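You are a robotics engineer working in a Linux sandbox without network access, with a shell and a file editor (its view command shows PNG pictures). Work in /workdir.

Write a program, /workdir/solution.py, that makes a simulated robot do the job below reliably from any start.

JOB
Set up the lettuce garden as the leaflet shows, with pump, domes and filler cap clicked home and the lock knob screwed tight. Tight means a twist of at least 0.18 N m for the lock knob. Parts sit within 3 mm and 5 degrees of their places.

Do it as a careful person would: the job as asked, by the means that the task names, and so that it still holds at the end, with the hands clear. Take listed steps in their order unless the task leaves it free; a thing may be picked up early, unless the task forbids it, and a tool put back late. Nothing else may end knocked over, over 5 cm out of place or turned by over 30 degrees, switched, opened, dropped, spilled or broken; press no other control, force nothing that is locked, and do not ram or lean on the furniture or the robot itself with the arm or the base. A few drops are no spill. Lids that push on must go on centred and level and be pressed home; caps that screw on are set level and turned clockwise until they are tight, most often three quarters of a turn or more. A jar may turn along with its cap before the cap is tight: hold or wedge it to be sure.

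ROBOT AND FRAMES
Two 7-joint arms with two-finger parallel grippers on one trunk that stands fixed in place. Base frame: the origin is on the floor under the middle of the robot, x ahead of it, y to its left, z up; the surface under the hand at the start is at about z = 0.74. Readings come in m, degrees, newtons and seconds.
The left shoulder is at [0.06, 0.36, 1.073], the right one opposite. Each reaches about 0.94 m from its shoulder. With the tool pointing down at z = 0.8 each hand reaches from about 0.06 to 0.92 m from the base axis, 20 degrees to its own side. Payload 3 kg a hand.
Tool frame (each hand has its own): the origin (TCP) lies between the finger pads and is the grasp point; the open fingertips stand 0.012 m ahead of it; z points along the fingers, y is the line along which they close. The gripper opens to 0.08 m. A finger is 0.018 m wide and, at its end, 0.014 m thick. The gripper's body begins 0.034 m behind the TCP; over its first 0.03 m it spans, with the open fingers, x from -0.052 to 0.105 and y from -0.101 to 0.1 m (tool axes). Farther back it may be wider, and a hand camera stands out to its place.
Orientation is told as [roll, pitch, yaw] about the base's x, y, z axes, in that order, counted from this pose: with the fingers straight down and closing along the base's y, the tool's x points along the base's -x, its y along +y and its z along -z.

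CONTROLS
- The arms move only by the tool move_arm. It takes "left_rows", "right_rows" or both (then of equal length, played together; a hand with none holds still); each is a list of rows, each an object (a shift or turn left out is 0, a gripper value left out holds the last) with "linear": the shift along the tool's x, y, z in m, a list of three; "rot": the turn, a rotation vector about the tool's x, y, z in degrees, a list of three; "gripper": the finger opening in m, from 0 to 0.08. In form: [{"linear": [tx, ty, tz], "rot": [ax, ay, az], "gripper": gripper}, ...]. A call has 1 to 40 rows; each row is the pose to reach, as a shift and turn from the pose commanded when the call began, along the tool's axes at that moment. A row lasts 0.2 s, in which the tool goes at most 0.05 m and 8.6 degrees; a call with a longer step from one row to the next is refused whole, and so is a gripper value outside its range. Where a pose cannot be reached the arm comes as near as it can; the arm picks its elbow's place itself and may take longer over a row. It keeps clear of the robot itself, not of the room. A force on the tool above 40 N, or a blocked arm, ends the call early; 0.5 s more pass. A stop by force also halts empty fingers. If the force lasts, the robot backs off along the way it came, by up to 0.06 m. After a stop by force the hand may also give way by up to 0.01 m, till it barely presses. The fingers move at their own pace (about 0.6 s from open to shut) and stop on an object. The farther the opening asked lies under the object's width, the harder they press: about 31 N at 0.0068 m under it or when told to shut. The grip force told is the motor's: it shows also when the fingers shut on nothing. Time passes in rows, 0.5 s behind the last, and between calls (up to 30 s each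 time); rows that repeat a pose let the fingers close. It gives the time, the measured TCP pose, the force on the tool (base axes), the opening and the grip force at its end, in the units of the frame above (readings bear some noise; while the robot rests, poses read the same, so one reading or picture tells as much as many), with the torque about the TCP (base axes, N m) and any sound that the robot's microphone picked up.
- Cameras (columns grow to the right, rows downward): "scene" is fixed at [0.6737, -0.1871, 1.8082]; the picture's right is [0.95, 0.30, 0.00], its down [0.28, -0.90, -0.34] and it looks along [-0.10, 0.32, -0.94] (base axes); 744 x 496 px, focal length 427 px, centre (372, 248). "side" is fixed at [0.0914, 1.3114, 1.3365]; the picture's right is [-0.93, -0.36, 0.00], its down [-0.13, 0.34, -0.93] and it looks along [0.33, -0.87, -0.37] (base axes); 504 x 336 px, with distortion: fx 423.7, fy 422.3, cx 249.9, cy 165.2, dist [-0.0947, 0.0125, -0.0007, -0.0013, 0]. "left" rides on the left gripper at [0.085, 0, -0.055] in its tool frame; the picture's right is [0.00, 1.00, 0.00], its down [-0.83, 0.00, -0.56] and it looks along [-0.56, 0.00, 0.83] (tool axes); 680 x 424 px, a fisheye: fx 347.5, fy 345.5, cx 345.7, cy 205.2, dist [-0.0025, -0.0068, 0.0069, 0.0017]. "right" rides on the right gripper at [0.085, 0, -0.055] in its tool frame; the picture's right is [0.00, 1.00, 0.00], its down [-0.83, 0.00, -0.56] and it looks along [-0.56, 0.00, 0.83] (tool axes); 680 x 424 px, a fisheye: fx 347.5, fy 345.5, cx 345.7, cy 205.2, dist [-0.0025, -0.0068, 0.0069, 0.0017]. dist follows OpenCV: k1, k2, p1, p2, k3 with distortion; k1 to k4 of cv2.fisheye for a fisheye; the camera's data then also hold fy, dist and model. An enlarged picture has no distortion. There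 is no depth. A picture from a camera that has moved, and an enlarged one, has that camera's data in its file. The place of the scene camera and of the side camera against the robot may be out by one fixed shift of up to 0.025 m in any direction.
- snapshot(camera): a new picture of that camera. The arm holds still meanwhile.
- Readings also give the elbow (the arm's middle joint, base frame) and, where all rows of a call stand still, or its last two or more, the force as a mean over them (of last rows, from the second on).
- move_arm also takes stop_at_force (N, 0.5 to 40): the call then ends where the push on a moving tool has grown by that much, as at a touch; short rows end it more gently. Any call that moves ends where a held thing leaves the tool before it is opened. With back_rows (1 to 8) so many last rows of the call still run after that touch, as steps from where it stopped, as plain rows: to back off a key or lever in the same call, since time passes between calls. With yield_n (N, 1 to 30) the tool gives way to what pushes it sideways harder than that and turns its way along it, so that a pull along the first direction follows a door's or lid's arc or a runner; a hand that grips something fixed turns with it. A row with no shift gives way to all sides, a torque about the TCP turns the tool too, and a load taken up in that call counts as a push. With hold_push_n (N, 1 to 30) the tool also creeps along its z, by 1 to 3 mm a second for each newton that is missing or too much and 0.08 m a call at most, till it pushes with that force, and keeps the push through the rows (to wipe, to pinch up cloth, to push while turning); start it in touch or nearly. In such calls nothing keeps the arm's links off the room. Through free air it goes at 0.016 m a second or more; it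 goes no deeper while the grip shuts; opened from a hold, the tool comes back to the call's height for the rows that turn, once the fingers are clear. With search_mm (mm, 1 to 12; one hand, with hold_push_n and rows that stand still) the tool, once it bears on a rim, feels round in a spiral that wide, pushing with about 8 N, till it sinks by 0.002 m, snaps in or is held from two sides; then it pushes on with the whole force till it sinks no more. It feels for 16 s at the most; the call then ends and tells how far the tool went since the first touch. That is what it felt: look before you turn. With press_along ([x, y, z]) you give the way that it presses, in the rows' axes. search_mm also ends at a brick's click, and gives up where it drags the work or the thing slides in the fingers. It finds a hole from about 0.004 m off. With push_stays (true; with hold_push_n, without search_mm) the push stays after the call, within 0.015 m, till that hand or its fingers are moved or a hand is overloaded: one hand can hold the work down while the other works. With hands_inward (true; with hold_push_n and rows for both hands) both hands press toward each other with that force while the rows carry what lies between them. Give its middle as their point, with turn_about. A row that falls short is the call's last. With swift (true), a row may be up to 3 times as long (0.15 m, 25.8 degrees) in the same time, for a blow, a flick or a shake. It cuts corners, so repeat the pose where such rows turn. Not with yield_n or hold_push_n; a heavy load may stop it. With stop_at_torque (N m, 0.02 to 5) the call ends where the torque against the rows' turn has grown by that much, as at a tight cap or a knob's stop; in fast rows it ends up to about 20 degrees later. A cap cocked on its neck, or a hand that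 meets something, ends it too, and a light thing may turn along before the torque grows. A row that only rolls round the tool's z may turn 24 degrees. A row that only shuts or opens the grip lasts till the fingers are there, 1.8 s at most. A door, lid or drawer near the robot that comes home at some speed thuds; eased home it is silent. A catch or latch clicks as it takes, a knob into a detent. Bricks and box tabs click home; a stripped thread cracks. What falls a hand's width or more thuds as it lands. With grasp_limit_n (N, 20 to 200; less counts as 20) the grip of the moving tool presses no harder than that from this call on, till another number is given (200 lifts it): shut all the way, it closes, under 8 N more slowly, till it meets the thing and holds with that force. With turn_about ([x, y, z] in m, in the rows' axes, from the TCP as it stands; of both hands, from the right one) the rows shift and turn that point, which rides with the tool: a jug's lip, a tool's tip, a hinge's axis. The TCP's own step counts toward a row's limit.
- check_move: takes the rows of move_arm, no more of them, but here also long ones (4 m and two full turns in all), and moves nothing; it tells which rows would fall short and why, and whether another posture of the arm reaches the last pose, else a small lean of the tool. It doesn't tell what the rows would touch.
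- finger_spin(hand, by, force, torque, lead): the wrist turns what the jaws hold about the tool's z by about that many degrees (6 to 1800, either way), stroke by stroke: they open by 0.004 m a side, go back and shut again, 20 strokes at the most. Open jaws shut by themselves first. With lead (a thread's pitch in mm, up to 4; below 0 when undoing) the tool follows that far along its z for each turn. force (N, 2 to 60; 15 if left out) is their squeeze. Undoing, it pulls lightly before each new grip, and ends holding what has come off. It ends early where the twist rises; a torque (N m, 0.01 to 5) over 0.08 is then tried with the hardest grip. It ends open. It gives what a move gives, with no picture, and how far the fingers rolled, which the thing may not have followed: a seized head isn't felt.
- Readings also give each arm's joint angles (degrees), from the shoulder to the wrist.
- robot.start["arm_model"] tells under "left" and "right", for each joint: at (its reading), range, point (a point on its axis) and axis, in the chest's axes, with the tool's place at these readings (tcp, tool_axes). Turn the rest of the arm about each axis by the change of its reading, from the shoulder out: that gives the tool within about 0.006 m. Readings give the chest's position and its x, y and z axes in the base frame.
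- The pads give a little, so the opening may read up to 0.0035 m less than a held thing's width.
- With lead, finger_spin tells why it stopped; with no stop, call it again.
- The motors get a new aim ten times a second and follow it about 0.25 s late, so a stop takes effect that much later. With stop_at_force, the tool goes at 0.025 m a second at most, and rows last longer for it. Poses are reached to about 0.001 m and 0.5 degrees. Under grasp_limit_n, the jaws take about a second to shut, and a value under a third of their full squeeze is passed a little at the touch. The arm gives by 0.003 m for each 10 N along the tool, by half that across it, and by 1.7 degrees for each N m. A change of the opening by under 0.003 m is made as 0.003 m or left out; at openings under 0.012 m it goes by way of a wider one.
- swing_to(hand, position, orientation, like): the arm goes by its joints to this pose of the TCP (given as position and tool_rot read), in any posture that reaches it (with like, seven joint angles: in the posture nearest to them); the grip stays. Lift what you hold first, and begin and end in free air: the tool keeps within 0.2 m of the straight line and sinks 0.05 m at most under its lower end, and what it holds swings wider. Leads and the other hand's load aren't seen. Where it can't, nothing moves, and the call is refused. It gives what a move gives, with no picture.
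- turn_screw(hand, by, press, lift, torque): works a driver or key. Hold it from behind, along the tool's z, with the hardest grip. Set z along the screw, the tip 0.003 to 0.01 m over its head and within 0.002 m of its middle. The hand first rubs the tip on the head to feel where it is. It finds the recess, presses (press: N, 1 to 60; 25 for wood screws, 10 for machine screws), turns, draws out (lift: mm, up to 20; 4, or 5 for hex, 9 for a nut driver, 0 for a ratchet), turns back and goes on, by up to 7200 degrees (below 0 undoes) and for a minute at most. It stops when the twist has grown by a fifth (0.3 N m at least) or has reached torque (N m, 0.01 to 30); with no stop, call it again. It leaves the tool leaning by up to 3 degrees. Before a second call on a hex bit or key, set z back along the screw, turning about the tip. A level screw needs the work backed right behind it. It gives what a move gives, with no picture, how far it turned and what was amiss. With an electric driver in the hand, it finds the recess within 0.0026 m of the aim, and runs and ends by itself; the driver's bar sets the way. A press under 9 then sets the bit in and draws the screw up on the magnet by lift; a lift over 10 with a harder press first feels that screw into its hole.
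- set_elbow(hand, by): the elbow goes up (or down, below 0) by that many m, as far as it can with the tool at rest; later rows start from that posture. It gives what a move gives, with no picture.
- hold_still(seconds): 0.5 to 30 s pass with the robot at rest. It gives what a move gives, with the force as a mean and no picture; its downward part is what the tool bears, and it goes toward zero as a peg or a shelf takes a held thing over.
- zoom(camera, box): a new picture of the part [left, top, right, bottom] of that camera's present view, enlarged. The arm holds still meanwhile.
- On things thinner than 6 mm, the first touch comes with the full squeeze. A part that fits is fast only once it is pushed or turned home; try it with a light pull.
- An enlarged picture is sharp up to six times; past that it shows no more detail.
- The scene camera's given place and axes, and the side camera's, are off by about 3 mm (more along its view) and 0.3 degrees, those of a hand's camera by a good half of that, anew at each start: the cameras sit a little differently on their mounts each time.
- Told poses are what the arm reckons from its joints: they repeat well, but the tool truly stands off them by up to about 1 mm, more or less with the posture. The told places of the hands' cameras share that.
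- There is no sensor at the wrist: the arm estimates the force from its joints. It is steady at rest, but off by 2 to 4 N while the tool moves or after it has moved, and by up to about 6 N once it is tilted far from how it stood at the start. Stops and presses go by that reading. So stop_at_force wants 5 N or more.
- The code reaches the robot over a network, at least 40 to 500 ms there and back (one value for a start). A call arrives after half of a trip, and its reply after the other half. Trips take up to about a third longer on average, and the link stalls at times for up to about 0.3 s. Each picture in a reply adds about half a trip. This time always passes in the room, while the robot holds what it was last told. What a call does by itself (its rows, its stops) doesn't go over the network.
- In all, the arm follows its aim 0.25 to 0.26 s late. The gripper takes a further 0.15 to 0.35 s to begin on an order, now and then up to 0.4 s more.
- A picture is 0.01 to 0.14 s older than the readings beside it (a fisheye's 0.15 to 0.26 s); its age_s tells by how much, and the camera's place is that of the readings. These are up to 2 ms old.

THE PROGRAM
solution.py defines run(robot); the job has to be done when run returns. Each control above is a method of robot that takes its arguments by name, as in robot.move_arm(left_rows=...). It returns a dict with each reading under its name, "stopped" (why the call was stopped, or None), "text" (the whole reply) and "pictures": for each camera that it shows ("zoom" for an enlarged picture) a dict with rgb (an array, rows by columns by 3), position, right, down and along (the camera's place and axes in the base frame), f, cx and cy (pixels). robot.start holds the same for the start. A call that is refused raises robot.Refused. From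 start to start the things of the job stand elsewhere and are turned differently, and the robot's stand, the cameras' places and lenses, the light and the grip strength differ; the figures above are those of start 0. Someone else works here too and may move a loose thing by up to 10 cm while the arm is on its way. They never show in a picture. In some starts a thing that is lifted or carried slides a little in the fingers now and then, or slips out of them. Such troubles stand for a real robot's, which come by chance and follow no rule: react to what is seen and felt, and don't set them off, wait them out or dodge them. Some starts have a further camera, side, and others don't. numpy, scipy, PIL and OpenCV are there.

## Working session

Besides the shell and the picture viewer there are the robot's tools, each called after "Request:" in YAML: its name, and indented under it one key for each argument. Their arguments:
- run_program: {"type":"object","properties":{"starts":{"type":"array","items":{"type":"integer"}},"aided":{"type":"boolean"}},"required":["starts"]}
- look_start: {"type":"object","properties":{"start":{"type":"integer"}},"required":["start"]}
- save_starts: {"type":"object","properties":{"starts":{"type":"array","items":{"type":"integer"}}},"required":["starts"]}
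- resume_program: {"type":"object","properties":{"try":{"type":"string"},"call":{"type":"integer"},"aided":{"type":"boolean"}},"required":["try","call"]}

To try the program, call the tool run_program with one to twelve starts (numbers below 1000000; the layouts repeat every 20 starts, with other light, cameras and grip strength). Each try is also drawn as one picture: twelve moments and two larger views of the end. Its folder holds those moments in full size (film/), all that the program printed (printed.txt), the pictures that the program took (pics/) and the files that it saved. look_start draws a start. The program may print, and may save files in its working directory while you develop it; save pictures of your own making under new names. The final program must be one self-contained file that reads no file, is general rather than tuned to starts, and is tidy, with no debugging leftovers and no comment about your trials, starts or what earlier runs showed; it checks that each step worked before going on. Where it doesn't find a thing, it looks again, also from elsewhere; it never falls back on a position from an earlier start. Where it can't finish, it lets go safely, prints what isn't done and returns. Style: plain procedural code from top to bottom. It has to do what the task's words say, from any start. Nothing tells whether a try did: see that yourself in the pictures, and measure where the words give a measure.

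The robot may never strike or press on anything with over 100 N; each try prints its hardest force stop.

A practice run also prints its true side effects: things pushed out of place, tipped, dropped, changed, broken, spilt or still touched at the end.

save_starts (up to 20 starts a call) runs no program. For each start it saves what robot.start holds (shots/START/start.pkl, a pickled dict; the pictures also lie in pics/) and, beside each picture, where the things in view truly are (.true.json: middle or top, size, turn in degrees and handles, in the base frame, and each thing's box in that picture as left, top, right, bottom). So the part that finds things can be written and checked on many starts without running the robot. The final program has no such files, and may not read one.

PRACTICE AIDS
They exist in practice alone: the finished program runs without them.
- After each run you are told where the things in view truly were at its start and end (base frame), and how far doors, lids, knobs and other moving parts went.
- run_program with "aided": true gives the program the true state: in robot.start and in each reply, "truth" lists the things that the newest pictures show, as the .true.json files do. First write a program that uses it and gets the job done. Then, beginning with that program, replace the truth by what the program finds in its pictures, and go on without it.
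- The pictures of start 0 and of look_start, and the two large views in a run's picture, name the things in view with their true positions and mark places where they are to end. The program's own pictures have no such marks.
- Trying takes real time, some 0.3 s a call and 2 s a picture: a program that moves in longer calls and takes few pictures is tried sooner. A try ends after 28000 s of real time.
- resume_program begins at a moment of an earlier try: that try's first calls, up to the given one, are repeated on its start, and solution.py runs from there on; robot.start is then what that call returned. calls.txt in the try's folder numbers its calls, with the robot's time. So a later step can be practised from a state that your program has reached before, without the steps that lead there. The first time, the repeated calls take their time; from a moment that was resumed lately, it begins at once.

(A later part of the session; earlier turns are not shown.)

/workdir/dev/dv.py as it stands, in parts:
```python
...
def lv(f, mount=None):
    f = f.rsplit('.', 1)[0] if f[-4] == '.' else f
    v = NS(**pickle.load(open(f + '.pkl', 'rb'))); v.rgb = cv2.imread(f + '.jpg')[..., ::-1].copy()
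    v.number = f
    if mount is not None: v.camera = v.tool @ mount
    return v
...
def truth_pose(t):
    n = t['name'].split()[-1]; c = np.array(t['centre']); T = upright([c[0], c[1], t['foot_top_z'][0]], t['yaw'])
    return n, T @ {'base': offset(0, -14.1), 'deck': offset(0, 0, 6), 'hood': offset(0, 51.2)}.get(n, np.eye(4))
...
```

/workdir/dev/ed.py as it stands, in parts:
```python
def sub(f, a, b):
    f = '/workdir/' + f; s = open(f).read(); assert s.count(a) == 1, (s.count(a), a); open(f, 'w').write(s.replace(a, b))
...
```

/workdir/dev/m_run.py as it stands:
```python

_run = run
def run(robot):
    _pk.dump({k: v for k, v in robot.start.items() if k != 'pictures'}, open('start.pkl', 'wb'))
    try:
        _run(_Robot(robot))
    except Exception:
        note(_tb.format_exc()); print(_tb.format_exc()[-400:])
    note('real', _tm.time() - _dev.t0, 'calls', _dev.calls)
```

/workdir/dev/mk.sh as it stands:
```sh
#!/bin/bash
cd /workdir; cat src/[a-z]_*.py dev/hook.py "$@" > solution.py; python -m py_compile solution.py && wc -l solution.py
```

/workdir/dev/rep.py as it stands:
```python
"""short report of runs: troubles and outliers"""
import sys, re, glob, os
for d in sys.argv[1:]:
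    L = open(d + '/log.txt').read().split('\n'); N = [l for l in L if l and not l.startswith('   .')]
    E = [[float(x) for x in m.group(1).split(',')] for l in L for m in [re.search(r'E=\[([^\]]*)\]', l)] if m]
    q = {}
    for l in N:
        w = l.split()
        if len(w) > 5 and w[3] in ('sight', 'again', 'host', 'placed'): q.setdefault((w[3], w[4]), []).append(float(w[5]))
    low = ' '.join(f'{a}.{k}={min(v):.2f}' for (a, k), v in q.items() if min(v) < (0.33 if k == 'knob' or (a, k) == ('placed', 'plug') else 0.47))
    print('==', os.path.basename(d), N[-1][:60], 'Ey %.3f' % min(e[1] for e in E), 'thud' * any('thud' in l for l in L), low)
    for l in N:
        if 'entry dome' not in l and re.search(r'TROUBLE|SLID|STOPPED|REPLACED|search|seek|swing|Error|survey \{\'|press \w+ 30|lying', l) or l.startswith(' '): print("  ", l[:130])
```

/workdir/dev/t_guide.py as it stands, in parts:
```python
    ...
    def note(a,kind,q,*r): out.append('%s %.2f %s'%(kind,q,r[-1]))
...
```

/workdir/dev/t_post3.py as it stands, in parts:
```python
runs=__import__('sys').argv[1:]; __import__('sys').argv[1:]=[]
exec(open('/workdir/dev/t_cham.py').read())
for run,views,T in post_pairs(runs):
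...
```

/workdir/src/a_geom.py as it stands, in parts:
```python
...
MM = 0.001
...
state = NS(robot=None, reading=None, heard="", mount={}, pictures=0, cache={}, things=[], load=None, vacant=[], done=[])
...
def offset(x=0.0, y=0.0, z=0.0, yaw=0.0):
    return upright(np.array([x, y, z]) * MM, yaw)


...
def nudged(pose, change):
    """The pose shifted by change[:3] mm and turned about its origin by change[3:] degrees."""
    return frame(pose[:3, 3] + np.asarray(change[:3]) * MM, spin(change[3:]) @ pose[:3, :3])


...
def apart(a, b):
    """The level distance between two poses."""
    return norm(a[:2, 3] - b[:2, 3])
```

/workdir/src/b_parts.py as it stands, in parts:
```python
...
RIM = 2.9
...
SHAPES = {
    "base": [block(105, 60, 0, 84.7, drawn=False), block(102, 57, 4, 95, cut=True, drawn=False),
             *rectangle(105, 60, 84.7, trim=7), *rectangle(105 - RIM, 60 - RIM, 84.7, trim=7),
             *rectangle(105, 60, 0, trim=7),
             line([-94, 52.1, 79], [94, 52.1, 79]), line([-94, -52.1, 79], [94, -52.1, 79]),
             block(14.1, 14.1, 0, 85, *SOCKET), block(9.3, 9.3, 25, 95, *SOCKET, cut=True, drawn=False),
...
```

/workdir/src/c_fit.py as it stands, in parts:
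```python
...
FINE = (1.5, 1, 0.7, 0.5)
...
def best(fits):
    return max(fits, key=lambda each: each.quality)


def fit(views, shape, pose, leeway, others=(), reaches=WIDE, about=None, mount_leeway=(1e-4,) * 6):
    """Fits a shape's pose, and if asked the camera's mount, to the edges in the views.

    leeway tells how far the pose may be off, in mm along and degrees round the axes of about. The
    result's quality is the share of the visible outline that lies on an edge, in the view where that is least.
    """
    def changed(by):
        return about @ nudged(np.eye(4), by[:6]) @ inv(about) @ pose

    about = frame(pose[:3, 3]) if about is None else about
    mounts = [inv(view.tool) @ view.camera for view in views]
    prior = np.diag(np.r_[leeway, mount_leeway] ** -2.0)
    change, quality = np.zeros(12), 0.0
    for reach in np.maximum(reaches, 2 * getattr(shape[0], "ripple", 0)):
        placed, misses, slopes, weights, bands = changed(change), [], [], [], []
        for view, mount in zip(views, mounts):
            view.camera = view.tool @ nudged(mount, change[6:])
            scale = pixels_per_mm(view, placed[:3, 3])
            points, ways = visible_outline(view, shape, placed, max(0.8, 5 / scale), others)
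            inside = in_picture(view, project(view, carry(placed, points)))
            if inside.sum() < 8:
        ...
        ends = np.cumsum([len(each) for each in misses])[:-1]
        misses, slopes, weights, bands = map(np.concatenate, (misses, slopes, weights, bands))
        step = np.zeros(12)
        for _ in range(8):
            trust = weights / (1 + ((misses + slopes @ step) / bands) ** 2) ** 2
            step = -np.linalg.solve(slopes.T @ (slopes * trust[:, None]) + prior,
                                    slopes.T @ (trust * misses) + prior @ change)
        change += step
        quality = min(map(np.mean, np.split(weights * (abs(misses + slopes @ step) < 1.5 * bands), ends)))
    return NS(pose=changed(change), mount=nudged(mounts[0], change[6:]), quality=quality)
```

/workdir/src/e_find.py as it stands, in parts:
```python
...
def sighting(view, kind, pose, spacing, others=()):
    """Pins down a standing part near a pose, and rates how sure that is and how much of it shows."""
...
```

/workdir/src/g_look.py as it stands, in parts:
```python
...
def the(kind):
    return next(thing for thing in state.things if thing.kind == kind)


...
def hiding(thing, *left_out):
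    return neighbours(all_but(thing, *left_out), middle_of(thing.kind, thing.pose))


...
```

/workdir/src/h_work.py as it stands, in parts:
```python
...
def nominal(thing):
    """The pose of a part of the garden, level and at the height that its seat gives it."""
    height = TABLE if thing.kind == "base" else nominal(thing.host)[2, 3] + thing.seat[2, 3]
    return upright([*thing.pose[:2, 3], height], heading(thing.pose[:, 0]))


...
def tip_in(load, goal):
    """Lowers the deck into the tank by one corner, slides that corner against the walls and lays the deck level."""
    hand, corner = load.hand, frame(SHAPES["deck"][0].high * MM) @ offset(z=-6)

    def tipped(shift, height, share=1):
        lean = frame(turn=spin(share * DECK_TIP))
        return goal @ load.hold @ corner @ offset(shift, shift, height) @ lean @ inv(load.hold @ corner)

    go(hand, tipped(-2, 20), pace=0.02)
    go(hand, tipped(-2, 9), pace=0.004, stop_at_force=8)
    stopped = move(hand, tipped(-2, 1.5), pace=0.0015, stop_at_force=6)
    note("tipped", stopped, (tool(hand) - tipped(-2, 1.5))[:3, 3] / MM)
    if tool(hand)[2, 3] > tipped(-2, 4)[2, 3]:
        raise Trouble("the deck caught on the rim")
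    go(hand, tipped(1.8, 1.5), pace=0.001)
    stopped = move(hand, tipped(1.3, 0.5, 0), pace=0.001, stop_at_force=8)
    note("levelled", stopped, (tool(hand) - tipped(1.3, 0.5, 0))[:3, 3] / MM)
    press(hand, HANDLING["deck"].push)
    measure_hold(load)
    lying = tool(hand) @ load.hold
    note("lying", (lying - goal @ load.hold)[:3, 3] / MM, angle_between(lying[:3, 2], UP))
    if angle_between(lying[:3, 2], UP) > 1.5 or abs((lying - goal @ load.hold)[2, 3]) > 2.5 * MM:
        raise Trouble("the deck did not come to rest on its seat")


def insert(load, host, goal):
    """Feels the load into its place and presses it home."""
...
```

View /tmp/m.png

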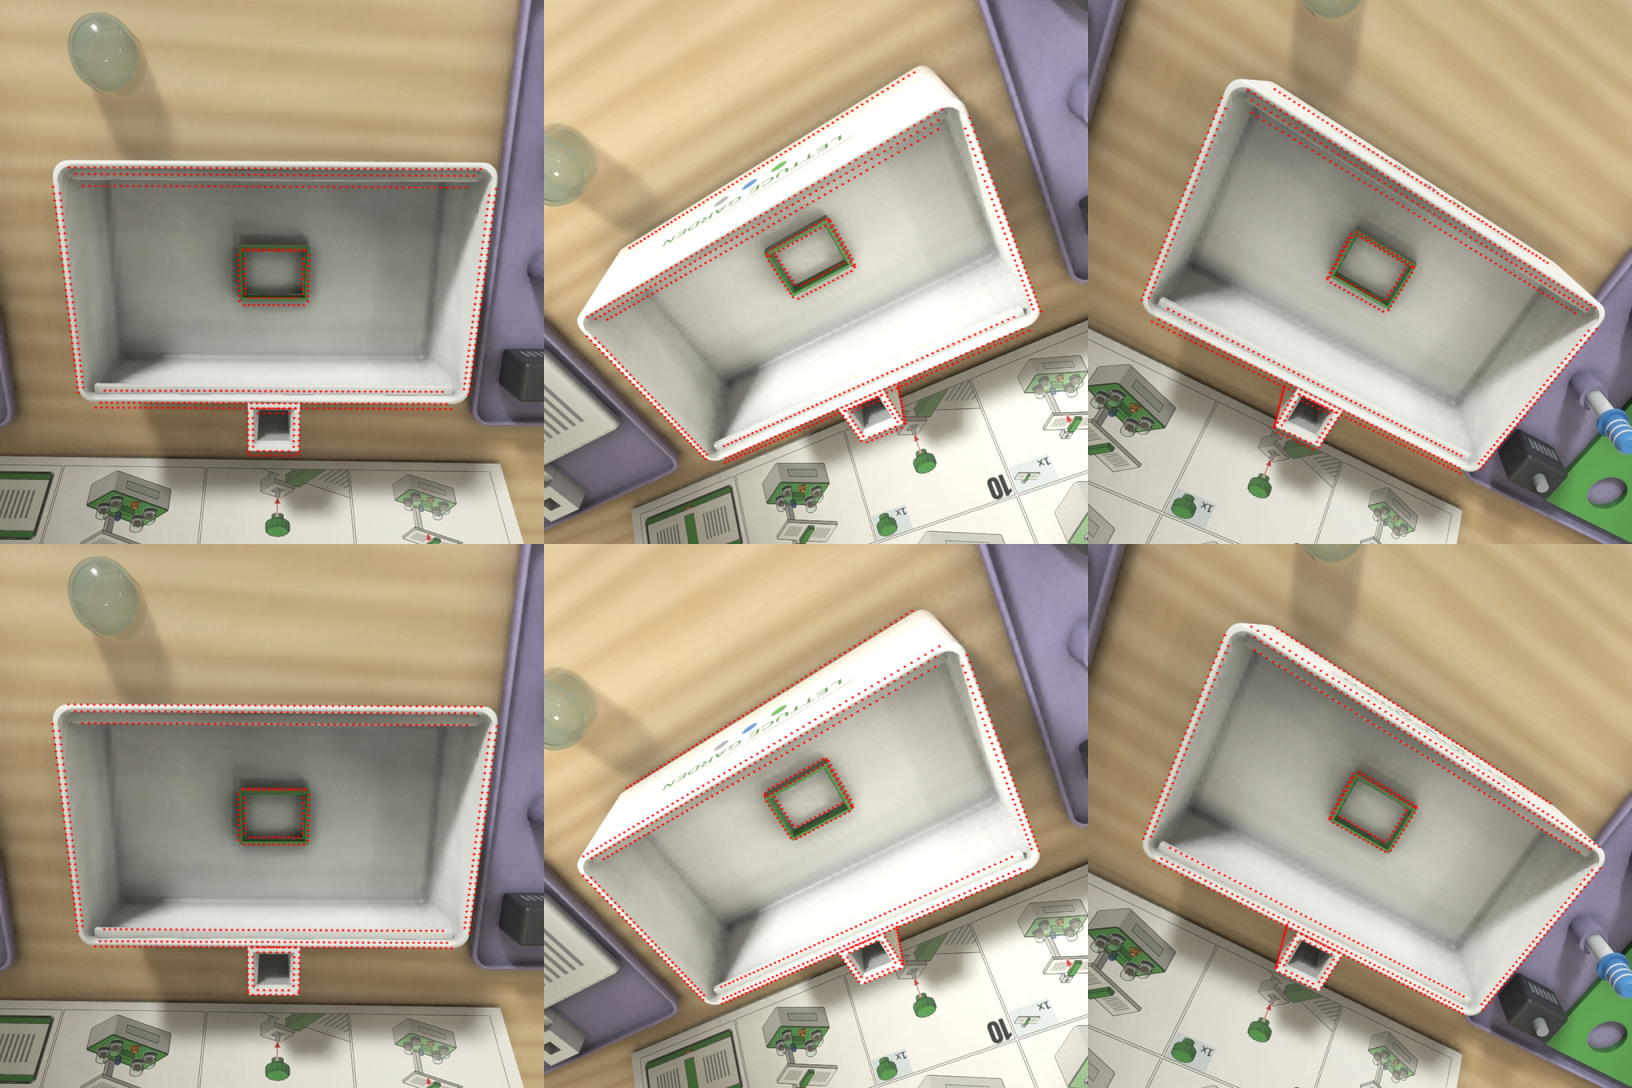

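```bash
cd /workdir; cat dev/ed.py; cat > /tmp/e.py <<'E'
import sys; sys.path.insert(0,'/workdir/dev')
from ed import *
sub('src/c_fit.py','''    return max(fits, key=lambda each: each.quality)''','''    return max(fits, key=lambda each: each.merit)''')
sub('src/c_fit.py','''    leeway tells how far the pose may be off, in mm along and degrees round the axes of about. The
    result's quality is the share of the visible outline that lies on an edge, in the view where that is least.''','''    leeway tells how far the pose may be off, in mm along and degrees round the axes of about. The share of the
    visible outline that lies on an edge is given as quality for the worst view and as merit for all of them.''')
sub('src/c_fit.py','''    change, quality = np.zeros(12), 0.0''','''    change, shares = np.zeros(12), [0.0]''')
sub('src/c_fit.py','''        quality = min(map(np.mean, np.split(weights * (abs(misses + slopes @ step) < 1.5 * bands), ends)))
    return NS(pose=changed(change), mount=nudged(mounts[0], change[6:]), quality=quality)''','''        shares = [each.mean() for each in np.split(weights * (abs(misses + slopes @ step) < 1.5 * bands), ends)]
    return NS(pose=changed(change), mount=nudged(mounts[0], change[6:]), quality=min(shares), merit=np.mean(shares))''')
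sub('src/h_work.py','''pace=0.001, stop_at_force=8)
    note("levelled"''','''pace=0.001, stop_at_force=15)
    note("levelled"''')
E
python /tmp/e.py
cat > dev/t_pin2.py <<'E'
exec(open('/workdir/dev/dv.py').read())
import re
leeway=[2, 2, .15, .03, .03, 1]
for run in sys.argv[1:]:
    for m in re.finditer(r'#\d+ v(\d+) c\d+ pinned', open(run+'/log.txt').read()):
        n=int(m.group(1))
        try: views=[lv(glob.glob(f'{run}/v{k:03d}*.pkl')[0]) for k in (n-2,n-1,n)]
        except Exception: continue
        state.things = views[0].things; base = the('base')
        tr=[truth_pose(t)[1] for t in views[0].truth if 'base' in t['name']]
        if not tr: continue
        tp=tr[0]
        def show(f): return '%.2f/%.2f %s' % (f.quality, f.merit, ((f.pose - tp)[:2, 3] / MM).round(1))
        found = sighting(views[0], "base", nominal(base), 2 * MM, hiding(base))
        found = fit(views, SHAPES["base"], found.pose, leeway, hiding(base))
        for _ in range(2):
            fs=[fit(views, SHAPES["base"], found.pose @ offset(x, y), leeway, hiding(base), FINE) for x in (-RIM, 0, RIM) for y in (-RIM, 0, RIM)]
            found=best(fs)
        o=[f for f in fs if apart(f.pose,found.pose)>1.5*MM]
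        print(run[5:], n, show(found), '| 2nd', show(best(o)) if o else '-', flush=True)
E
ls runs | grep -E '^02[2-5]' | tr '\n' ' '; OMP_NUM_THREADS=1 python dev/t_pin2.py runs/02[23]_* > /tmp/a.txt & OMP_NUM_THREADS=1 python dev/t_pin2.py runs/02[45]_* > /tmp/b.txt; wait; cat /tmp/a.txt /tmp/b.txt
```

```text
def sub(f, a, b):
    f = '/workdir/' + f; s = open(f).read(); assert s.count(a) == 1, (s.count(a), a); open(f, 'w').write(s.replace(a, b))
def between(f, a, z, b):
    f = '/workdir/' + f; s = open(f).read(); i = s.index(a); j = s.index(z, i + 1); open(f, 'w').write(s[:i] + b + s[j:])
022_start68 022_start73 022_start74 022_start75 022_start76 022_start77 023_start68 023_start74 023_start77 023_start79 023_start80 023_start81 024_start77 024_start82 024_start83 024_start84 024_start85 024_start86 025_start77 025_start82 025_start85 025_start87 025_start88 025_start89 022_start68 20 0.67/0.68 [-0.5  0.1] | 2nd 0.49/0.54 [-0.4  2.8]
022_start68 28 0.64/0.68 [-0.4 -0.1] | 2nd 0.49/0.55 [-0.2  2.8]
022_start73 20 0.72/0.83 [-0.   0.5] | 2nd 0.59/0.70 [2.8 0.6]
022_start73 28 0.82/0.85 [0.  0.3] | 2nd 0.71/0.74 [-3.   0.1]
022_start74 20 0.77/0.80 [-0.2 -0.3] | 2nd 0.65/0.69 [0.2 2.4]
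022_start74 28 0.76/0.78 [-0.  -0.2] | 2nd 0.64/0.66 [-0.5 -3.1]
022_start75 20 0.81/0.87 [0.9 0. ] | 2nd 0.62/0.72 [0.8 2.8]
022_start75 28 0.77/0.84 [ 0.8 -0.1] | 2nd 0.61/0.71 [0.8 2.7]
022_start75 35 0.75/0.84 [1.1 0. ] | 2nd 0.59/0.70 [1.1 2.8]
022_start76 20 0.74/0.76 [-1.3  0.1] | 2nd 0.63/0.66 [-4.2  0.9]
022_start76 28 0.72/0.75 [-1.1 -0. ] | 2nd 0.63/0.65 [-4.   0.7]
022_start77 20 0.62/0.70 [-0.7  0.5] | 2nd 0.54/0.57 [2.  1.2]
022_start77 28 0.62/0.69 [-0.4  0.5] | 2nd 0.48/0.55 [-1.1  3.3]
023_start68 20 0.66/0.68 [-0.5  0.1] | 2nd 0.47/0.55 [-0.4  2.9]
023_start68 28 0.63/0.67 [-0.3 -0.2] | 2nd 0.51/0.56 [-0.5 -3. ]
023_start74 20 0.76/0.81 [-0.2 -0.4] | 2nd 0.61/0.67 [-0.6 -3.2]
023_start74 28 0.79/0.82 [-0.2 -0.4] | 2nd 0.69/0.70 [0.2 2.3]
023_start77 20 0.64/0.72 [-0.6  0.3] | 2nd 0.49/0.58 [ 0.  -2.3]
023_start77 28 0.56/0.68 [-0.5  0.3] | 2nd 0.53/0.57 [2.1 1. ]
023_start79 20 0.79/0.85 [ 0.2 -0.3] | 2nd 0.69/0.71 [-2.3 -1.6]
023_start79 28 0.78/0.85 [ 0.4 -0.5] | 2nd 0.68/0.70 [-2.3 -1.8]
023_start80 20 0.61/0.72 [ 1.  -0.9] | 2nd 0.48/0.60 [0.7 1.9]
023_start80 28 0.69/0.82 [ 1.1 -1. ] | 2nd 0.59/0.70 [0.9 1.9]
023_start81 20 0.75/0.81 [-0.  -0.6] | 2nd 0.65/0.70 [-2.9 -0.2]
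023_start81 28 0.77/0.82 [ 0.2 -0.5] | 2nd 0.68/0.72 [-2.7 -0.1]
024_start77 20 0.66/0.70 [-0.9  0.3] | 2nd 0.55/0.58 [1.8 1. ]
024_start77 28 0.61/0.69 [-0.7  0.3] | 2nd 0.47/0.57 [-1.4  3. ]
024_start82 20 0.80/0.82 [-0.1  0.1] | 2nd 0.69/0.69 [-3.1  0.2]
024_start82 28 0.79/0.82 [-0.2  0.2] | 2nd 0.70/0.72 [-3.2  0.3]
024_start83 20 0.80/0.84 [0.6 0.2] | 2nd 0.70/0.74 [-2.2  0.7]
024_start83 28 0.74/0.82 [0.4 0.4] | 2nd 0.65/0.74 [-2.3  0.9]
024_start84 20 0.69/0.73 [ 0.  -0.6] | 2nd 0.54/0.61 [0.2 2.3]
024_start84 28 0.72/0.73 [ 0.  -0.5] | 2nd 0.61/0.62 [0.2 2.2]
024_start85 20 0.51/0.62 [0.7 0.4] | 2nd 0.42/0.55 [0.7 3.2]
024_start85 28 0.56/0.66 [1.  0.4] | 2nd 0.43/0.56 [1. 3.]
024_start86 20 0.73/0.84 [ 0.5 -0.4] | 2nd 0.56/0.69 [3.1 1.1]
024_start86 28 0.77/0.85 [ 0.1 -0.5] | 2nd 0.61/0.71 [-2.5 -2. ]
025_start77 20 0.62/0.69 [-0.6  0.3] | 2nd 0.56/0.57 [2.1 1. ]
025_start82 20 0.76/0.80 [-0.2  0.1] | 2nd 0.64/0.69 [-3.1  0.2]
025_start85 20 0.53/0.66 [0.9 0.1] | 2nd 0.54/0.57 [3.8 0.1]
025_start85 30 0.53/0.63 [1.  0.1] | 2nd 0.55/0.56 [4.  0.1]
025_start85 40 0.55/0.62 [0.7 0.3] | 2nd 0.51/0.53 [3.6 0.2]
025_start85 51 0.58/0.64 [ 0.5 -0.5] | 2nd 0.46/0.54 [0.5 2.3]
025_start87 20 0.79/0.85 [ 0.2 -0.2] | 2nd 0.66/0.74 [0.1 2.6]
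025_start88 20 0.82/0.85 [ 1.1 -0.5] | 2nd 0.60/0.69 [1.2 2.3]
025_start89 20 0.86/0.89 [-0.5 -0.5] | 2nd 0.76/0.78 [-2.9  0.8]
```

```bash
cd /workdir; cp -r src dev/src_025; dev/mk.sh dev/m_run.py; df -h /workdir | tail -1; du -sh runs
```

```text
1529 solution.py
/dev/vda        252G  6.9G   75G   9% /
5.4G	runs
```

Request:
run_program:
  starts: [77,86,90,91,92,93]
  aided: true

```text
start 77: the program ran to its end; ended at 1567 s after 766 calls; force stops 0; side effects: none; picture: runs/026_start77/film.png
truly, at the start (base frame, m): garden base middle [0.484, 0.002, 0.782], turned -76.0 degrees; grow deck middle [0.612, 0.315, 0.757], turned -90.0 degrees; water gauge middle [0.575, 0.175, 0.785], turned -90.0 degrees; grow basket middle [0.512, 0.387, 0.771], turned -90.0 degrees; seed plug middle [0.453, 0.387, 0.774], turned -90.0 degrees; grow basket middle [0.512, 0.319, 0.771], turned -90.0 degrees; seed plug middle [0.453, 0.319, 0.774], turned -90.0 degrees; grow basket middle [0.512, 0.251, 0.771], turned -90.0 degrees; seed plug middle [0.453, 0.251, 0.774], turned -90.0 degrees; grow basket middle [0.512, 0.183, 0.771], turned -90.0 degrees; seed plug middle [0.453, 0.183, 0.774], turned -90.0 degrees; lamp post middle [0.658, -0.448, 0.859], turned -91.0 degrees; lamp hood middle [0.612, -0.306, 0.757], turned -91.0 degrees; water pump middle [0.64, 0.175, 0.768], turned -90.0 degrees; grow dome middle [0.646, -0.103, 0.758], turned -85.0 degrees; grow dome middle [0.476, -0.292, 0.762], turned -91.0 degrees
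truly, at the end (base frame, m): garden base middle [0.485, 0.0, 0.782], turned -75.0 degrees; grow deck middle [0.473, -0.004, 0.832], turned -75.0 degrees; water gauge middle [0.507, 0.005, 0.811], turned -91.0 degrees; grow basket middle [0.432, 0.048, 0.812], turned -59.0 degrees; seed plug middle [0.432, 0.048, 0.819], turned -59.0 degrees; grow basket middle [0.483, 0.062, 0.812], turned -121.0 degrees; seed plug middle [0.482, 0.062, 0.819], turned -61.0 degrees; grow basket middle [0.463, -0.071, 0.812], turned -121.0 degrees; seed plug middle [0.463, -0.072, 0.819], turned -58.0 degrees; grow basket middle [0.515, -0.056, 0.812], turned -105.0 degrees; seed plug middle [0.515, -0.057, 0.819], turned -41.0 degrees; lamp post middle [0.542, 0.015, 0.881], turned -75.0 degrees; lamp hood middle [0.492, 0.003, 0.978], turned -76.0 degrees; water pump middle [0.472, -0.003, 0.77], turned -75.0 degrees; grow dome middle [0.515, -0.056, 0.855], turned -99.0 degrees; grow dome middle [0.463, -0.071, 0.855], turned -91.0 degrees
At the deck: the deck did not come to rest on its seat.
At the deck: the deck did not come to rest on its seat.
The lettuce garden is set up.

start 86: the program ran to its end; ended at 1335 s after 660 calls; force stops 0; side effects: none; picture: runs/026_start86/film.png
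truly, at the start (base frame, m): garden base middle [0.559, 0.04, 0.782], turned 31.0 degrees; grow deck middle [0.612, 0.365, 0.757], turned -90.0 degrees; water gauge middle [0.575, 0.225, 0.785], turned -90.0 degrees; grow basket middle [0.512, 0.437, 0.771], turned -90.0 degrees; seed plug middle [0.453, 0.437, 0.774], turned -90.0 degrees; grow basket middle [0.512, 0.369, 0.771], turned -90.0 degrees; seed plug middle [0.453, 0.369, 0.774], turned -90.0 degrees; grow basket middle [0.512, 0.301, 0.771], turned -90.0 degrees; seed plug middle [0.453, 0.301, 0.774], turned -90.0 degrees; grow basket middle [0.512, 0.233, 0.771], turned -90.0 degrees; seed plug middle [0.453, 0.233, 0.774], turned -90.0 degrees; lamp post middle [0.656, -0.35, 0.859], turned -86.0 degrees; lamp hood middle [0.6, -0.211, 0.757], turned -86.0 degrees; water pump middle [0.64, 0.225, 0.768], turned -90.0 degrees; grow dome middle [0.458, -0.143, 0.762], turned -86.0 degrees; grow dome middle [0.463, -0.209, 0.762], turned -86.0 degrees
truly, at the end (base frame, m): garden base middle [0.559, 0.041, 0.782], turned 32.0 degrees; grow deck middle [0.567, 0.03, 0.832], turned 32.0 degrees; water gauge middle [0.548, 0.062, 0.811], turned -119.0 degrees; grow basket middle [0.5, 0.02, 0.812], turned -102.0 degrees; seed plug middle [0.499, 0.02, 0.819], turned -88.0 degrees; grow basket middle [0.528, -0.026, 0.812], turned -101.0 degrees; seed plug middle [0.528, -0.026, 0.819], turned -117.0 degrees; grow basket middle [0.634, 0.04, 0.812], turned -102.0 degrees; seed plug middle [0.634, 0.04, 0.819], turned -58.0 degrees; grow basket middle [0.606, 0.087, 0.812], turned -131.0 degrees; seed plug middle [0.607, 0.087, 0.819], turned -90.0 degrees; lamp post middle [0.529, 0.092, 0.881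], turned -58.0 degrees; lamp hood middle [0.556, 0.047, 0.978], turned 31.0 degrees; water pump middle [0.567, 0.029, 0.77], turned -149.0 degrees; grow dome middle [0.606, 0.087, 0.855], turned -115.0 degrees; grow dome middle [0.634, 0.04, 0.855], turned -53.0 degrees
The lettuce garden is set up.

start 90: the program ran to its end; ended at 1483 s after 720 calls; force stops 0; side effects: none; picture: runs/026_start90/film.png
truly, at the start (base frame, m): garden base middle [0.662, -0.021, 0.782], turned -95.0 degrees; grow deck middle [0.708, 0.306, 0.757], turned -88.0 degrees; water gauge middle [0.677, 0.165, 0.785], turned -88.0 degrees; grow basket middle [0.605, 0.374, 0.771], turned -88.0 degrees; seed plug middle [0.546, 0.372, 0.774], turned -88.0 degrees; grow basket middle [0.608, 0.306, 0.771], turned -88.0 degrees; seed plug middle [0.549, 0.304, 0.774], turned -88.0 degrees; grow basket middle [0.611, 0.238, 0.771], turned -88.0 degrees; seed plug middle [0.552, 0.236, 0.774], turned -88.0 degrees; grow basket middle [0.613, 0.171, 0.771], turned -88.0 degrees; seed plug middle [0.554, 0.168, 0.774], turned -88.0 degrees; lamp post middle [0.744, -0.417, 0.859], turned -92.0 degrees; lamp hood middle [0.702, -0.274, 0.757], turned -92.0 degrees; water pump middle [0.742, 0.168, 0.768], turned -88.0 degrees; grow dome middle [0.539, -0.092, 0.758], turned -154.0 degrees; grow dome middle [0.566, -0.258, 0.762], turned -92.0 degrees
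truly, at the end (base frame, m): garden base middle [0.663, -0.022, 0.782], turned -95.0 degrees; grow deck middle [0.65, -0.021, 0.832], turned -95.0 degrees; water gauge middle [0.686, -0.025, 0.811], turned -92.0 degrees; grow basket middle [0.629, 0.043, 0.812], turned -49.0 degrees; seed plug middle [0.63, 0.043, 0.819], turned -64.0 degrees; grow basket middle [0.683, 0.038, 0.812], turned -48.0 degrees; seed plug middle [0.684, 0.039, 0.819], turned -63.0 degrees; grow basket middle [0.619, -0.08, 0.812], turned -48.0 degrees; seed plug middle [0.619, -0.08, 0.819], turned -63.0 degrees; grow basket middle [0.672, -0.086, 0.812], turned -49.0 degrees; seed plug middle [0.673, -0.086, 0.819], turned -93.0 degrees; lamp post middle [0.722, -0.028, 0.881], turned -95.0 degrees; lamp hood middle [0.67, -0.024, 0.978], turned -95.0 degrees; water pump middle [0.649, -0.021, 0.77], turned -95.0 degrees; grow dome middle [0.672, -0.086, 0.855], turned 172.0 degrees; grow dome middle [0.619, -0.08, 0.855], turned -98.0 degrees
At the deck: the deck has slipped.
At the hood: the hood has slipped.
The lettuce garden is set up.

start 91: the program ran to its end; ended at 1304 s after 660 calls; force stops 0; side effects: none; picture: runs/026_start91/film.png
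truly, at the start (base frame, m): garden base middle [0.513, 0.084, 0.782], turned -83.0 degrees; grow deck middle [0.565, 0.404, 0.757], turned -87.0 degrees; water gauge middle [0.535, 0.262, 0.785], turned -87.0 degrees; grow basket middle [0.461, 0.47, 0.771], turned -87.0 degrees; seed plug middle [0.402, 0.468, 0.774], turned -87.0 degrees; grow basket middle [0.465, 0.403, 0.771], turned -87.0 degrees; seed plug middle [0.406, 0.4, 0.774], turned -87.0 degrees; grow basket middle [0.468, 0.335, 0.771], turned -87.0 degrees; seed plug middle [0.409, 0.332, 0.774], turned -87.0 degrees; grow basket middle [0.471, 0.267, 0.771], turned -87.0 degrees; seed plug middle [0.412, 0.264, 0.774], turned -87.0 degrees; lamp post middle [0.587, -0.311, 0.859], turned -91.0 degrees; lamp hood middle [0.543, -0.168, 0.757], turned -91.0 degrees; water pump middle [0.6, 0.265, 0.768], turned -87.0 degrees; grow dome middle [0.359, 0.032, 0.758], turned 107.0 degrees; grow dome middle [0.407, -0.154, 0.762], turned -91.0 degrees
truly, at the end (base frame, m): garden base middle [0.514, 0.083, 0.782], turned -83.0 degrees; grow deck middle [0.5, 0.081, 0.832], turned -83.0 degrees; water gauge middle [0.536, 0.085, 0.811], turned -95.0 degrees; grow basket middle [0.482, 0.016, 0.812], turned -80.0 degrees; seed plug middle [0.481, 0.015, 0.819], turned -80.0 degrees; grow basket middle [0.52, 0.145, 0.812], turned -125.0 degrees; seed plug middle [0.52, 0.145, 0.819], turned -66.0 degrees; grow basket middle [0.466, 0.139, 0.812], turned -125.0 degrees; seed plug middle [0.466, 0.139, 0.819], turned -111.0 degrees; grow basket middle [0.535, 0.022, 0.812], turned -35.0 degrees; seed plug middle [0.534, 0.022, 0.819], turned -81.0 degrees; lamp post middle [0.572, 0.09, 0.881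], turned -83.0 degrees; lamp hood middle [0.52, 0.084, 0.978], turned -84.0 degrees; water pump middle [0.5, 0.081, 0.77], turned -82.0 degrees; grow dome middle [0.466, 0.139, 0.855], turned 114.0 degrees; grow dome middle [0.535, 0.022, 0.855], turned -84.0 degrees
The lettuce garden is set up.

start 92: the program ran to its end; ended at 1160 s after 683 calls; force stops 0; side effects: none; picture: runs/026_start92/film.png
truly, at the start (base frame, m): garden base middle [0.695, 0.098, 0.782], turned -80.0 degrees; grow deck middle [0.712, 0.415, 0.757], turned -90.0 degrees; water gauge middle [0.675, 0.275, 0.785], turned -90.0 degrees; grow basket middle [0.612, 0.487, 0.771], turned -90.0 degrees; seed plug middle [0.553, 0.487, 0.774], turned -90.0 degrees; grow basket middle [0.612, 0.419, 0.771], turned -90.0 degrees; seed plug middle [0.553, 0.419, 0.774], turned -90.0 degrees; grow basket middle [0.612, 0.351, 0.771], turned -90.0 degrees; seed plug middle [0.553, 0.351, 0.774], turned -90.0 degrees; grow basket middle [0.612, 0.283, 0.771], turned -90.0 degrees; seed plug middle [0.553, 0.283, 0.774], turned -90.0 degrees; lamp post middle [0.751, -0.29, 0.859], turned -88.0 degrees; lamp hood middle [0.699, -0.15, 0.757], turned -88.0 degrees; water pump middle [0.74, 0.275, 0.768], turned -90.0 degrees; grow dome middle [0.5, -0.075, 0.758], turned 160.0 degrees; grow dome middle [0.563, -0.142, 0.762], turned -88.0 degrees
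truly, at the end (base frame, m): garden base middle [0.697, 0.097, 0.782], turned -80.0 degrees; grow deck middle [0.684, 0.095, 0.832], turned -80.0 degrees; water gauge middle [0.72, 0.101, 0.811], turned -95.0 degrees; grow basket middle [0.723, 0.04, 0.812], turned -80.0 degrees; seed plug middle [0.723, 0.04, 0.819], turned -94.0 degrees; grow basket middle [0.67, 0.029, 0.812], turned -124.0 degrees; seed plug middle [0.67, 0.029, 0.819], turned -64.0 degrees; grow basket middle [0.647, 0.151, 0.812], turned -126.0 degrees; seed plug middle [0.647, 0.151, 0.819], turned -67.0 degrees; grow basket middle [0.7, 0.161, 0.812], turned -50.0 degrees; seed plug middle [0.7, 0.162, 0.819], turned -95.0 degrees; lamp post middle [0.755, 0.108, 0.881], turned -80.0 degrees; lamp hood middle [0.704, 0.099, 0.978], turned -80.0 degrees; water pump middle [0.683, 0.095, 0.77], turned -79.0 degrees; grow dome middle [0.647, 0.151, 0.855], turned 170.0 degrees; grow dome middle [0.7, 0.161, 0.855], turned -33.0 degrees
The lettuce garden is set up.

start 93: the program ran to its end; ended at 1308 s after 692 calls; force stops 0; side effects: none; picture: runs/026_start93/film.png
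truly, at the start (base frame, m): garden base middle [0.57, 0.023, 0.782], turned 3.0 degrees; grow deck middle [0.613, 0.307, 0.757], turned -91.0 degrees; water gauge middle [0.575, 0.168, 0.785], turned -91.0 degrees; grow basket middle [0.514, 0.38, 0.771], turned -91.0 degrees; seed plug middle [0.455, 0.381, 0.774], turned -91.0 degrees; grow basket middle [0.513, 0.312, 0.771], turned -91.0 degrees; seed plug middle [0.454, 0.313, 0.774], turned -91.0 degrees; grow basket middle [0.513, 0.244, 0.771], turned -91.0 degrees; seed plug middle [0.454, 0.245, 0.774], turned -91.0 degrees; grow basket middle [0.512, 0.176, 0.771], turned -91.0 degrees; seed plug middle [0.453, 0.177, 0.774], turned -91.0 degrees; lamp post middle [0.663, -0.425, 0.859], turned -93.0 degrees; lamp hood middle [0.625, -0.281, 0.757], turned -93.0 degrees; water pump middle [0.64, 0.167, 0.768], turned -91.0 degrees; grow dome middle [0.604, -0.114, 0.758], turned -65.0 degrees; grow dome middle [0.49, -0.261, 0.762], turned -93.0 degrees
truly, at the end (base frame, m): garden base middle [0.571, 0.024, 0.782], turned 3.0 degrees; grow deck middle [0.572, 0.01, 0.832], turned 3.0 degrees; water gauge middle [0.57, 0.046, 0.811], turned -87.0 degrees; grow basket middle [0.512, -0.02, 0.812], turned -132.0 degrees; seed plug middle [0.513, -0.02, 0.819], turned -117.0 degrees; grow basket middle [0.509, 0.034, 0.812], turned -131.0 degrees; seed plug middle [0.509, 0.034, 0.819], turned -117.0 degrees; grow basket middle [0.636, -0.013, 0.812], turned -42.0 degrees; seed plug middle [0.636, -0.013, 0.819], turned -117.0 degrees; grow basket middle [0.633, 0.042, 0.812], turned -132.0 degrees; seed plug middle [0.632, 0.041, 0.819], turned -85.0 degrees; lamp post middle [0.567, 0.083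, 0.881], turned -87.0 degrees; lamp hood middle [0.57, 0.03, 0.978], turned 3.0 degrees; water pump middle [0.571, 0.01, 0.77], turned 3.0 degrees; grow dome middle [0.633, 0.042, 0.855], turned -61.0 degrees; grow dome middle [0.636, -0.013, 0.855], turned -120.0 degrees
At the pump: the pump is not where it was.
The lettuce garden is set up.
```

```bash
cd /workdir; python dev/rep.py runs/026*; grep -v '^   \.' runs/026_start77/log.txt | grep -E 'pinned|host base|hold.*deck|tipped|levelled|lying|placed deck|TROUBLE|gripped deck' | cut -c1-170; grep -A3 -B5 'levelled' runs/026_start77/log.txt | grep '^   \.' | cut -c1-175
```

```text
== 026_start77 #766 v162 c118 real 901 calls 766 Ey -0.398  host.base=0.47
   #148 v35 c61 hold SLID deck 0.671 0.963 [-0.21  0.    0.  ] [ 0.16  2.51 -0.23] err [0.3 0.2 2.1] yaw -0 tilt 3
   #148 v35 c61 lying [ 3.36 -0.66  2.04] 3.03
   #148 v35 c61 TROUBLE deck the deck did not come to rest on its seat
   #201 v46 c67 lying [ 0.7  -0.98  3.03] 1.71
   #201 v46 c67 TROUBLE deck the deck did not come to rest on its seat
   #254 v57 c72 lying [ 2.29 -1.58 -1.17] 0.152
== 026_start86 #660 v140 c110 real 805 calls 660 Ey -0.399  host.base=0.45
   #148 v35 c64 lying [ 0.89  1.83 -0.39] 0.182
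== 026_start90 #720 v151 c119 real 845 calls 720 Ey -0.399  placed.basket=0.32
   #130 v30 c65 TROUBLE deck the deck has slipped
   #142 v32 c66 seek deck 2 0.917 [ 0.55 -3.62 -0.13] err [-0.1 -1.3 -0.1] yaw -0 tilt 0
   #184 v42 c71 lying [ 1.73 -2.42  0.65] 0.148
   #348 v78 c86 hold SLID basket 0.424 0.896 [-0.74 -0.05 -1.26] [-0.58 -0.02  0.  ] err [-0.5 -0.9  1.8] yaw 0 tilt 1
   #647 v138 c110 TROUBLE hood the hood has slipped
   #659 v140 c111 seek hood 2 0.904 [-0.61 -0.32 -0.44] err [ 0.7 -0.4 -0.4] yaw 0 tilt 0
== 026_start91 #660 v140 c101 real 775 calls 660 Ey -0.399  
   #148 v35 c54 lying [ 1.77 -1.55  0.18] 0.0424
== 026_start92 #683 v143 c113 real 764 calls 683 Ey -0.398  host.deck=0.45
   #148 v35 c67 lying [ 3.13 -1.34  1.02] 0.136
== 026_start93 #692 v147 c122 real 822 calls 692 Ey -0.397  again.pump=0.12
   #87 v22 c65 TROUBLE pump the pump is not where it was
   #99 v24 c67 seek pump 2 0.763 [-30.62   4.01   0.35] err [-0.9 -0.  -0.1] yaw 0 tilt 0
   #180 v42 c76 lying [ 1.1   0.81 -0.16] 0.107
#79 v20 c55 pinned base 0.581 [-0.88  1.38 -1.17] err [-0.7  0.1 -1.2] yaw -0 tilt 0
#99 v25 c55 host base 0.628 [-0.45  0.36 -0.6 ] 0.0371 err [-1.1  0.5 -0.6] yaw -0 tilt 0
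#118 v28 c58 pinned base 0.593 [ 0.48 -0.27 -1.35] err [-0.7  0.2 -1.4] yaw -0 tilt 0
#128 v30 c59 gripped deck 0.0437 [ 0.33  0.34 -1.01]
#133 v31 c60 hold kept deck 0.923 0.933 [ 0.07 -0.16  0.17] [-0.02 -0.02  0.19] err [ 0.1  0.8 -0.7] yaw -0 tilt 0
#135 v32 c60 host base 0.718 [-0.14  0.99  0.35] 0.00758 err [-0.8  1.2  0.4] yaw -0 tilt 0
#138 v33 c60 hold kept deck 0.942 0.944 [ 0.01 -0.01  0.  ] [ 0.   -0.05 -0.01] err [-0.5  0.5 -1.2] yaw -0 tilt 0
#140 v34 c60 host base 0.524 [ 0.01 -0.08  0.01] 0.00613 err [-0.8  1.1  0. ] yaw -1 tilt 0
#143 v34 c60 tipped None [ 0.22 -0.43  0.14]
#145 v34 c60 levelled None [1.46 0.4  3.33]
#148 v35 c61 hold SLID deck 0.671 0.963 [-0.21  0.    0.  ] [ 0.16  2.51 -0.23] err [0.3 0.2 2.1] yaw -0 tilt 3
#148 v35 c61 lying [ 3.36 -0.66  2.04] 3.03
#148 v35 c61 TROUBLE deck the deck did not come to rest on its seat
#154 v36 c62 hold kept deck 0.961 0.961 [ 0.04  0.02 -0.04] [-0.01  0.15 -0.02] err [-0.5 -0.4 -0.4] yaw -1 tilt 0
#171 v39 c64 pinned base 0.595 [ 0.24 -0.88 -1.58] err [-0.5  0.3 -1.6] yaw -0 tilt 0
#181 v41 c65 gripped deck 0.0437 [-0.33 -0.03  0.19]
#186 v42 c65 hold kept deck 0.921 0.919 [ 1.14 -0.18 -0.04] [-0.07  0.25 -0.03] err [ 0.4  0.3 -0.8] yaw -1 tilt 0
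#188 v43 c65 host base 0.776 [ 0.15  0.11 -0.25] 0.0132 err [-0.4  0.4 -0.3] yaw -0 tilt 0
#191 v44 c66 hold kept deck 0.93 0.93 [ 0.01 -0.01 -0.01] [ 0.01 -0.04 -0.01] err [ 0.1  0.9 -0.1] yaw -0 tilt 0
#193 v45 c66 host base 0.486 [-0.07  0.44  0.04] 0.00532 err [-0.5  0.8  0. ] yaw -1 tilt 0
#196 v45 c66 tipped None [-0.4  -0.17  0.2 ]
#198 v45 c66 levelled None [-0.87 -0.07  3.72]
#201 v46 c67 hold kept deck 0.911 0.917 [-0.12  0.    0.02] [-0.03  1.15 -0.04] err [-0.2  0.4  1.1] yaw -1 tilt 2
#201 v46 c67 lying [ 0.7  -0.98  3.03] 1.71
#201 v46 c67 TROUBLE deck the deck did not come to rest on its seat
#207 v47 c67 hold kept deck 0.954 0.952 [ 0.04  0.01 -0.04] [-0.02  0.1  -0.03] err [ 0.2 -0.1 -1.1] yaw 0 tilt 0
#224 v50 c70 pinned base 0.571 [ 0.19 -0.86 -1.38] err [-0.3 -0.  -1.4] yaw -0 tilt 0
#234 v52 c71 gripped deck 0.0437 [ 0.04  0.19 -0.07]
#239 v53 c71 hold kept deck 0.921 0.922 [-0.47 -0.17  0.14] [-0.14 -0.12 -0.3 ] err [ 0.3  0.4 -0.6] yaw -1 tilt 0
#241 v54 c71 host base 0.624 [ 0.11 -0.87 -0.04] 0.00376 err [-0.2 -0.9 -0. ] yaw 0 tilt 0
#244 v55 c72 hold kept deck 0.933 0.932 [-0.06 -0.01  0.05] [ 0.   -0.05 -0.  ] err [-0.5  0.6 -1. ] yaw -1 tilt 0
#246 v56 c72 host base 0.465 [ 0.03  0.34 -0.04] 0.0224 err [-0.1 -0.6 -0. ] yaw 0 tilt 0
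#249 v56 c72 tipped None [-0.2   0.3  -0.29]
#251 v56 c72 levelled None [ 0.39 -0.33  0.63]
#254 v57 c72 hold kept deck 0.84 0.832 [-0.05 -0.   -0.1 ] [ 0.08 -0.18  0.15] err [-0.6  0.5 -1.1] yaw -1 tilt 0
#254 v57 c72 lying [ 2.29 -1.58 -1.17] 0.152
#260 v59 c73 placed deck 0.712 [ 2.32 -1.39 -0.56] 1.43 False err [-2.8  2.  -0. ] yaw -1 tilt 0
#693 v149 c108 host base 0.952 [-0.78  0.64  0.21] 0.00682 err [1.1 0.7 0.2] yaw -0 tilt 0
   .142 t=266.0 move_arm {'left_rows': 5, 'stop_at_force': 8} p=[0.4686, 0.0005, 0.8577] r=[-2.4, -4.3, -166.6] F=[-0.6, 1.1, -1.0] M=[-0.19, -0.05, 0.11] w=0.0437 g=34.2 E=[0
   .143 t=268.3 move_arm {'left_rows': 7, 'stop_at_force': 6} p=[0.4692, -0.0001, 0.8506] r=[-2.8, -4.6, -166.6] F=[0.2, 1.3, -0.1] M=[-0.21, 0.05, 0.09] w=0.0437 g=34.0 E=[0.
   .144 t=270.6 move_arm {'left_rows': 7} p=[0.4725, -0.0021, 0.85] r=[-2.7, -4.3, -166.2] F=[-4.1, 0.9, -0.7] M=[-0.12, 0.01, 0.05] w=0.0437 g=34.0 E=[0.2071, 0.2321, 1.3349]
   .145 t=273.8 move_arm {'left_rows': 12, 'stop_at_force': 15} p=[0.4722, -0.0011, 0.844] r=[-0.1, 0.7, -166.4] F=[-2.6, 1.9, 5.6] M=[0.57, -0.1, 0.23] w=0.0437 g=34.2 E=[0.2
   .146 t=276.4 move_arm {'left_rows': 8, 'hold_push_n': 8} p=[0.4723, -0.0012, 0.8425] r=[0.0, 0.8, -166.4] F=[-4.2, 3.8, 5.7] M=[-0.34, -0.46, 0.17] w=0.0437 g=33.9 E=[0.202
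   .195 t=368.9 move_arm {'left_rows': 5, 'stop_at_force': 8} p=[0.4698, 0.0, 0.8586] r=[-2.6, -4.3, -166.8] F=[-0.1, 1.8, -0.7] M=[-0.26, -0.01, 0.08] w=0.0437 g=34.0 E=[0.20
   .196 t=371.2 move_arm {'left_rows': 7, 'stop_at_force': 6} p=[0.4686, -0.0003, 0.8517] r=[-2.8, -5.0, -166.8] F=[0.6, 1.6, -1.0] M=[-0.27, 0.19, 0.03] w=0.0437 g=34.2 E=[0.
   .197 t=373.7 move_arm {'left_rows': 8} p=[0.4723, -0.0023, 0.8515] r=[-2.5, -5.0, -166.3] F=[-4.3, 2.3, -1.5] M=[-0.27, 0.01, 0.0] w=0.0437 g=34.1 E=[0.2069, 0.2331, 1.3359
   .198 t=377.1 move_arm {'left_rows': 12, 'stop_at_force': 15} p=[0.4698, -0.002, 0.8454] r=[-0.4, 0.4, -166.5] F=[-7.6, 4.0, 5.8] M=[-0.06, -0.17, 0.36] w=0.0437 g=34.0 E=[0
   .199 t=379.6 move_arm {'left_rows': 8, 'hold_push_n': 8} p=[0.4696, -0.002, 0.8442] r=[-0.5, 0.3, -166.5] F=[-8.7, 6.0, 6.2] M=[-0.17, -0.07, 0.33] w=0.0437 g=33.6 E=[0.201
   .248 t=473.2 move_arm {'left_rows': 5, 'stop_at_force': 8} p=[0.4706, -0.0012, 0.8588] r=[-2.5, -4.4, -166.1] F=[0.0, 0.8, -0.6] M=[-0.24, 0.06, 0.05] w=0.0437 g=33.7 E=[0.
   .249 t=475.7 move_arm {'left_rows': 8, 'stop_at_force': 6} p=[0.4704, -0.0009, 0.851] r=[-2.5, -4.4, -166.1] F=[0.4, -0.8, -0.4] M=[-0.08, 0.11, 0.03] w=0.0437 g=34.3 E=[0.
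   .250 t=478.2 move_arm {'left_rows': 8} p=[0.4735, -0.0025, 0.8513] r=[-2.7, -4.5, -166.3] F=[-5.7, 4.3, 0.4] M=[-0.09, -0.02, -0.11] w=0.0437 g=33.5 E=[0.2158, 0.2432, 1.33
   .251 t=481.5 move_arm {'left_rows': 12, 'stop_at_force': 15} p=[0.4727, -0.0033, 0.8422] r=[-0.2, 0.0, -165.8] F=[-1.9, 4.8, 0.7] M=[-0.37, 0.08, 0.07] w=0.0437 g=34.1 E=[0
   .252 t=484.0 move_arm {'left_rows': 8, 'hold_push_n': 8} p=[0.4729, -0.0036, 0.8399] r=[-0.1, 0.1, -165.7] F=[-3.9, 6.1, 6.1] M=[-0.54, 0.37, 0.09] w=0.0437 g=33.9 E=[0.214
```

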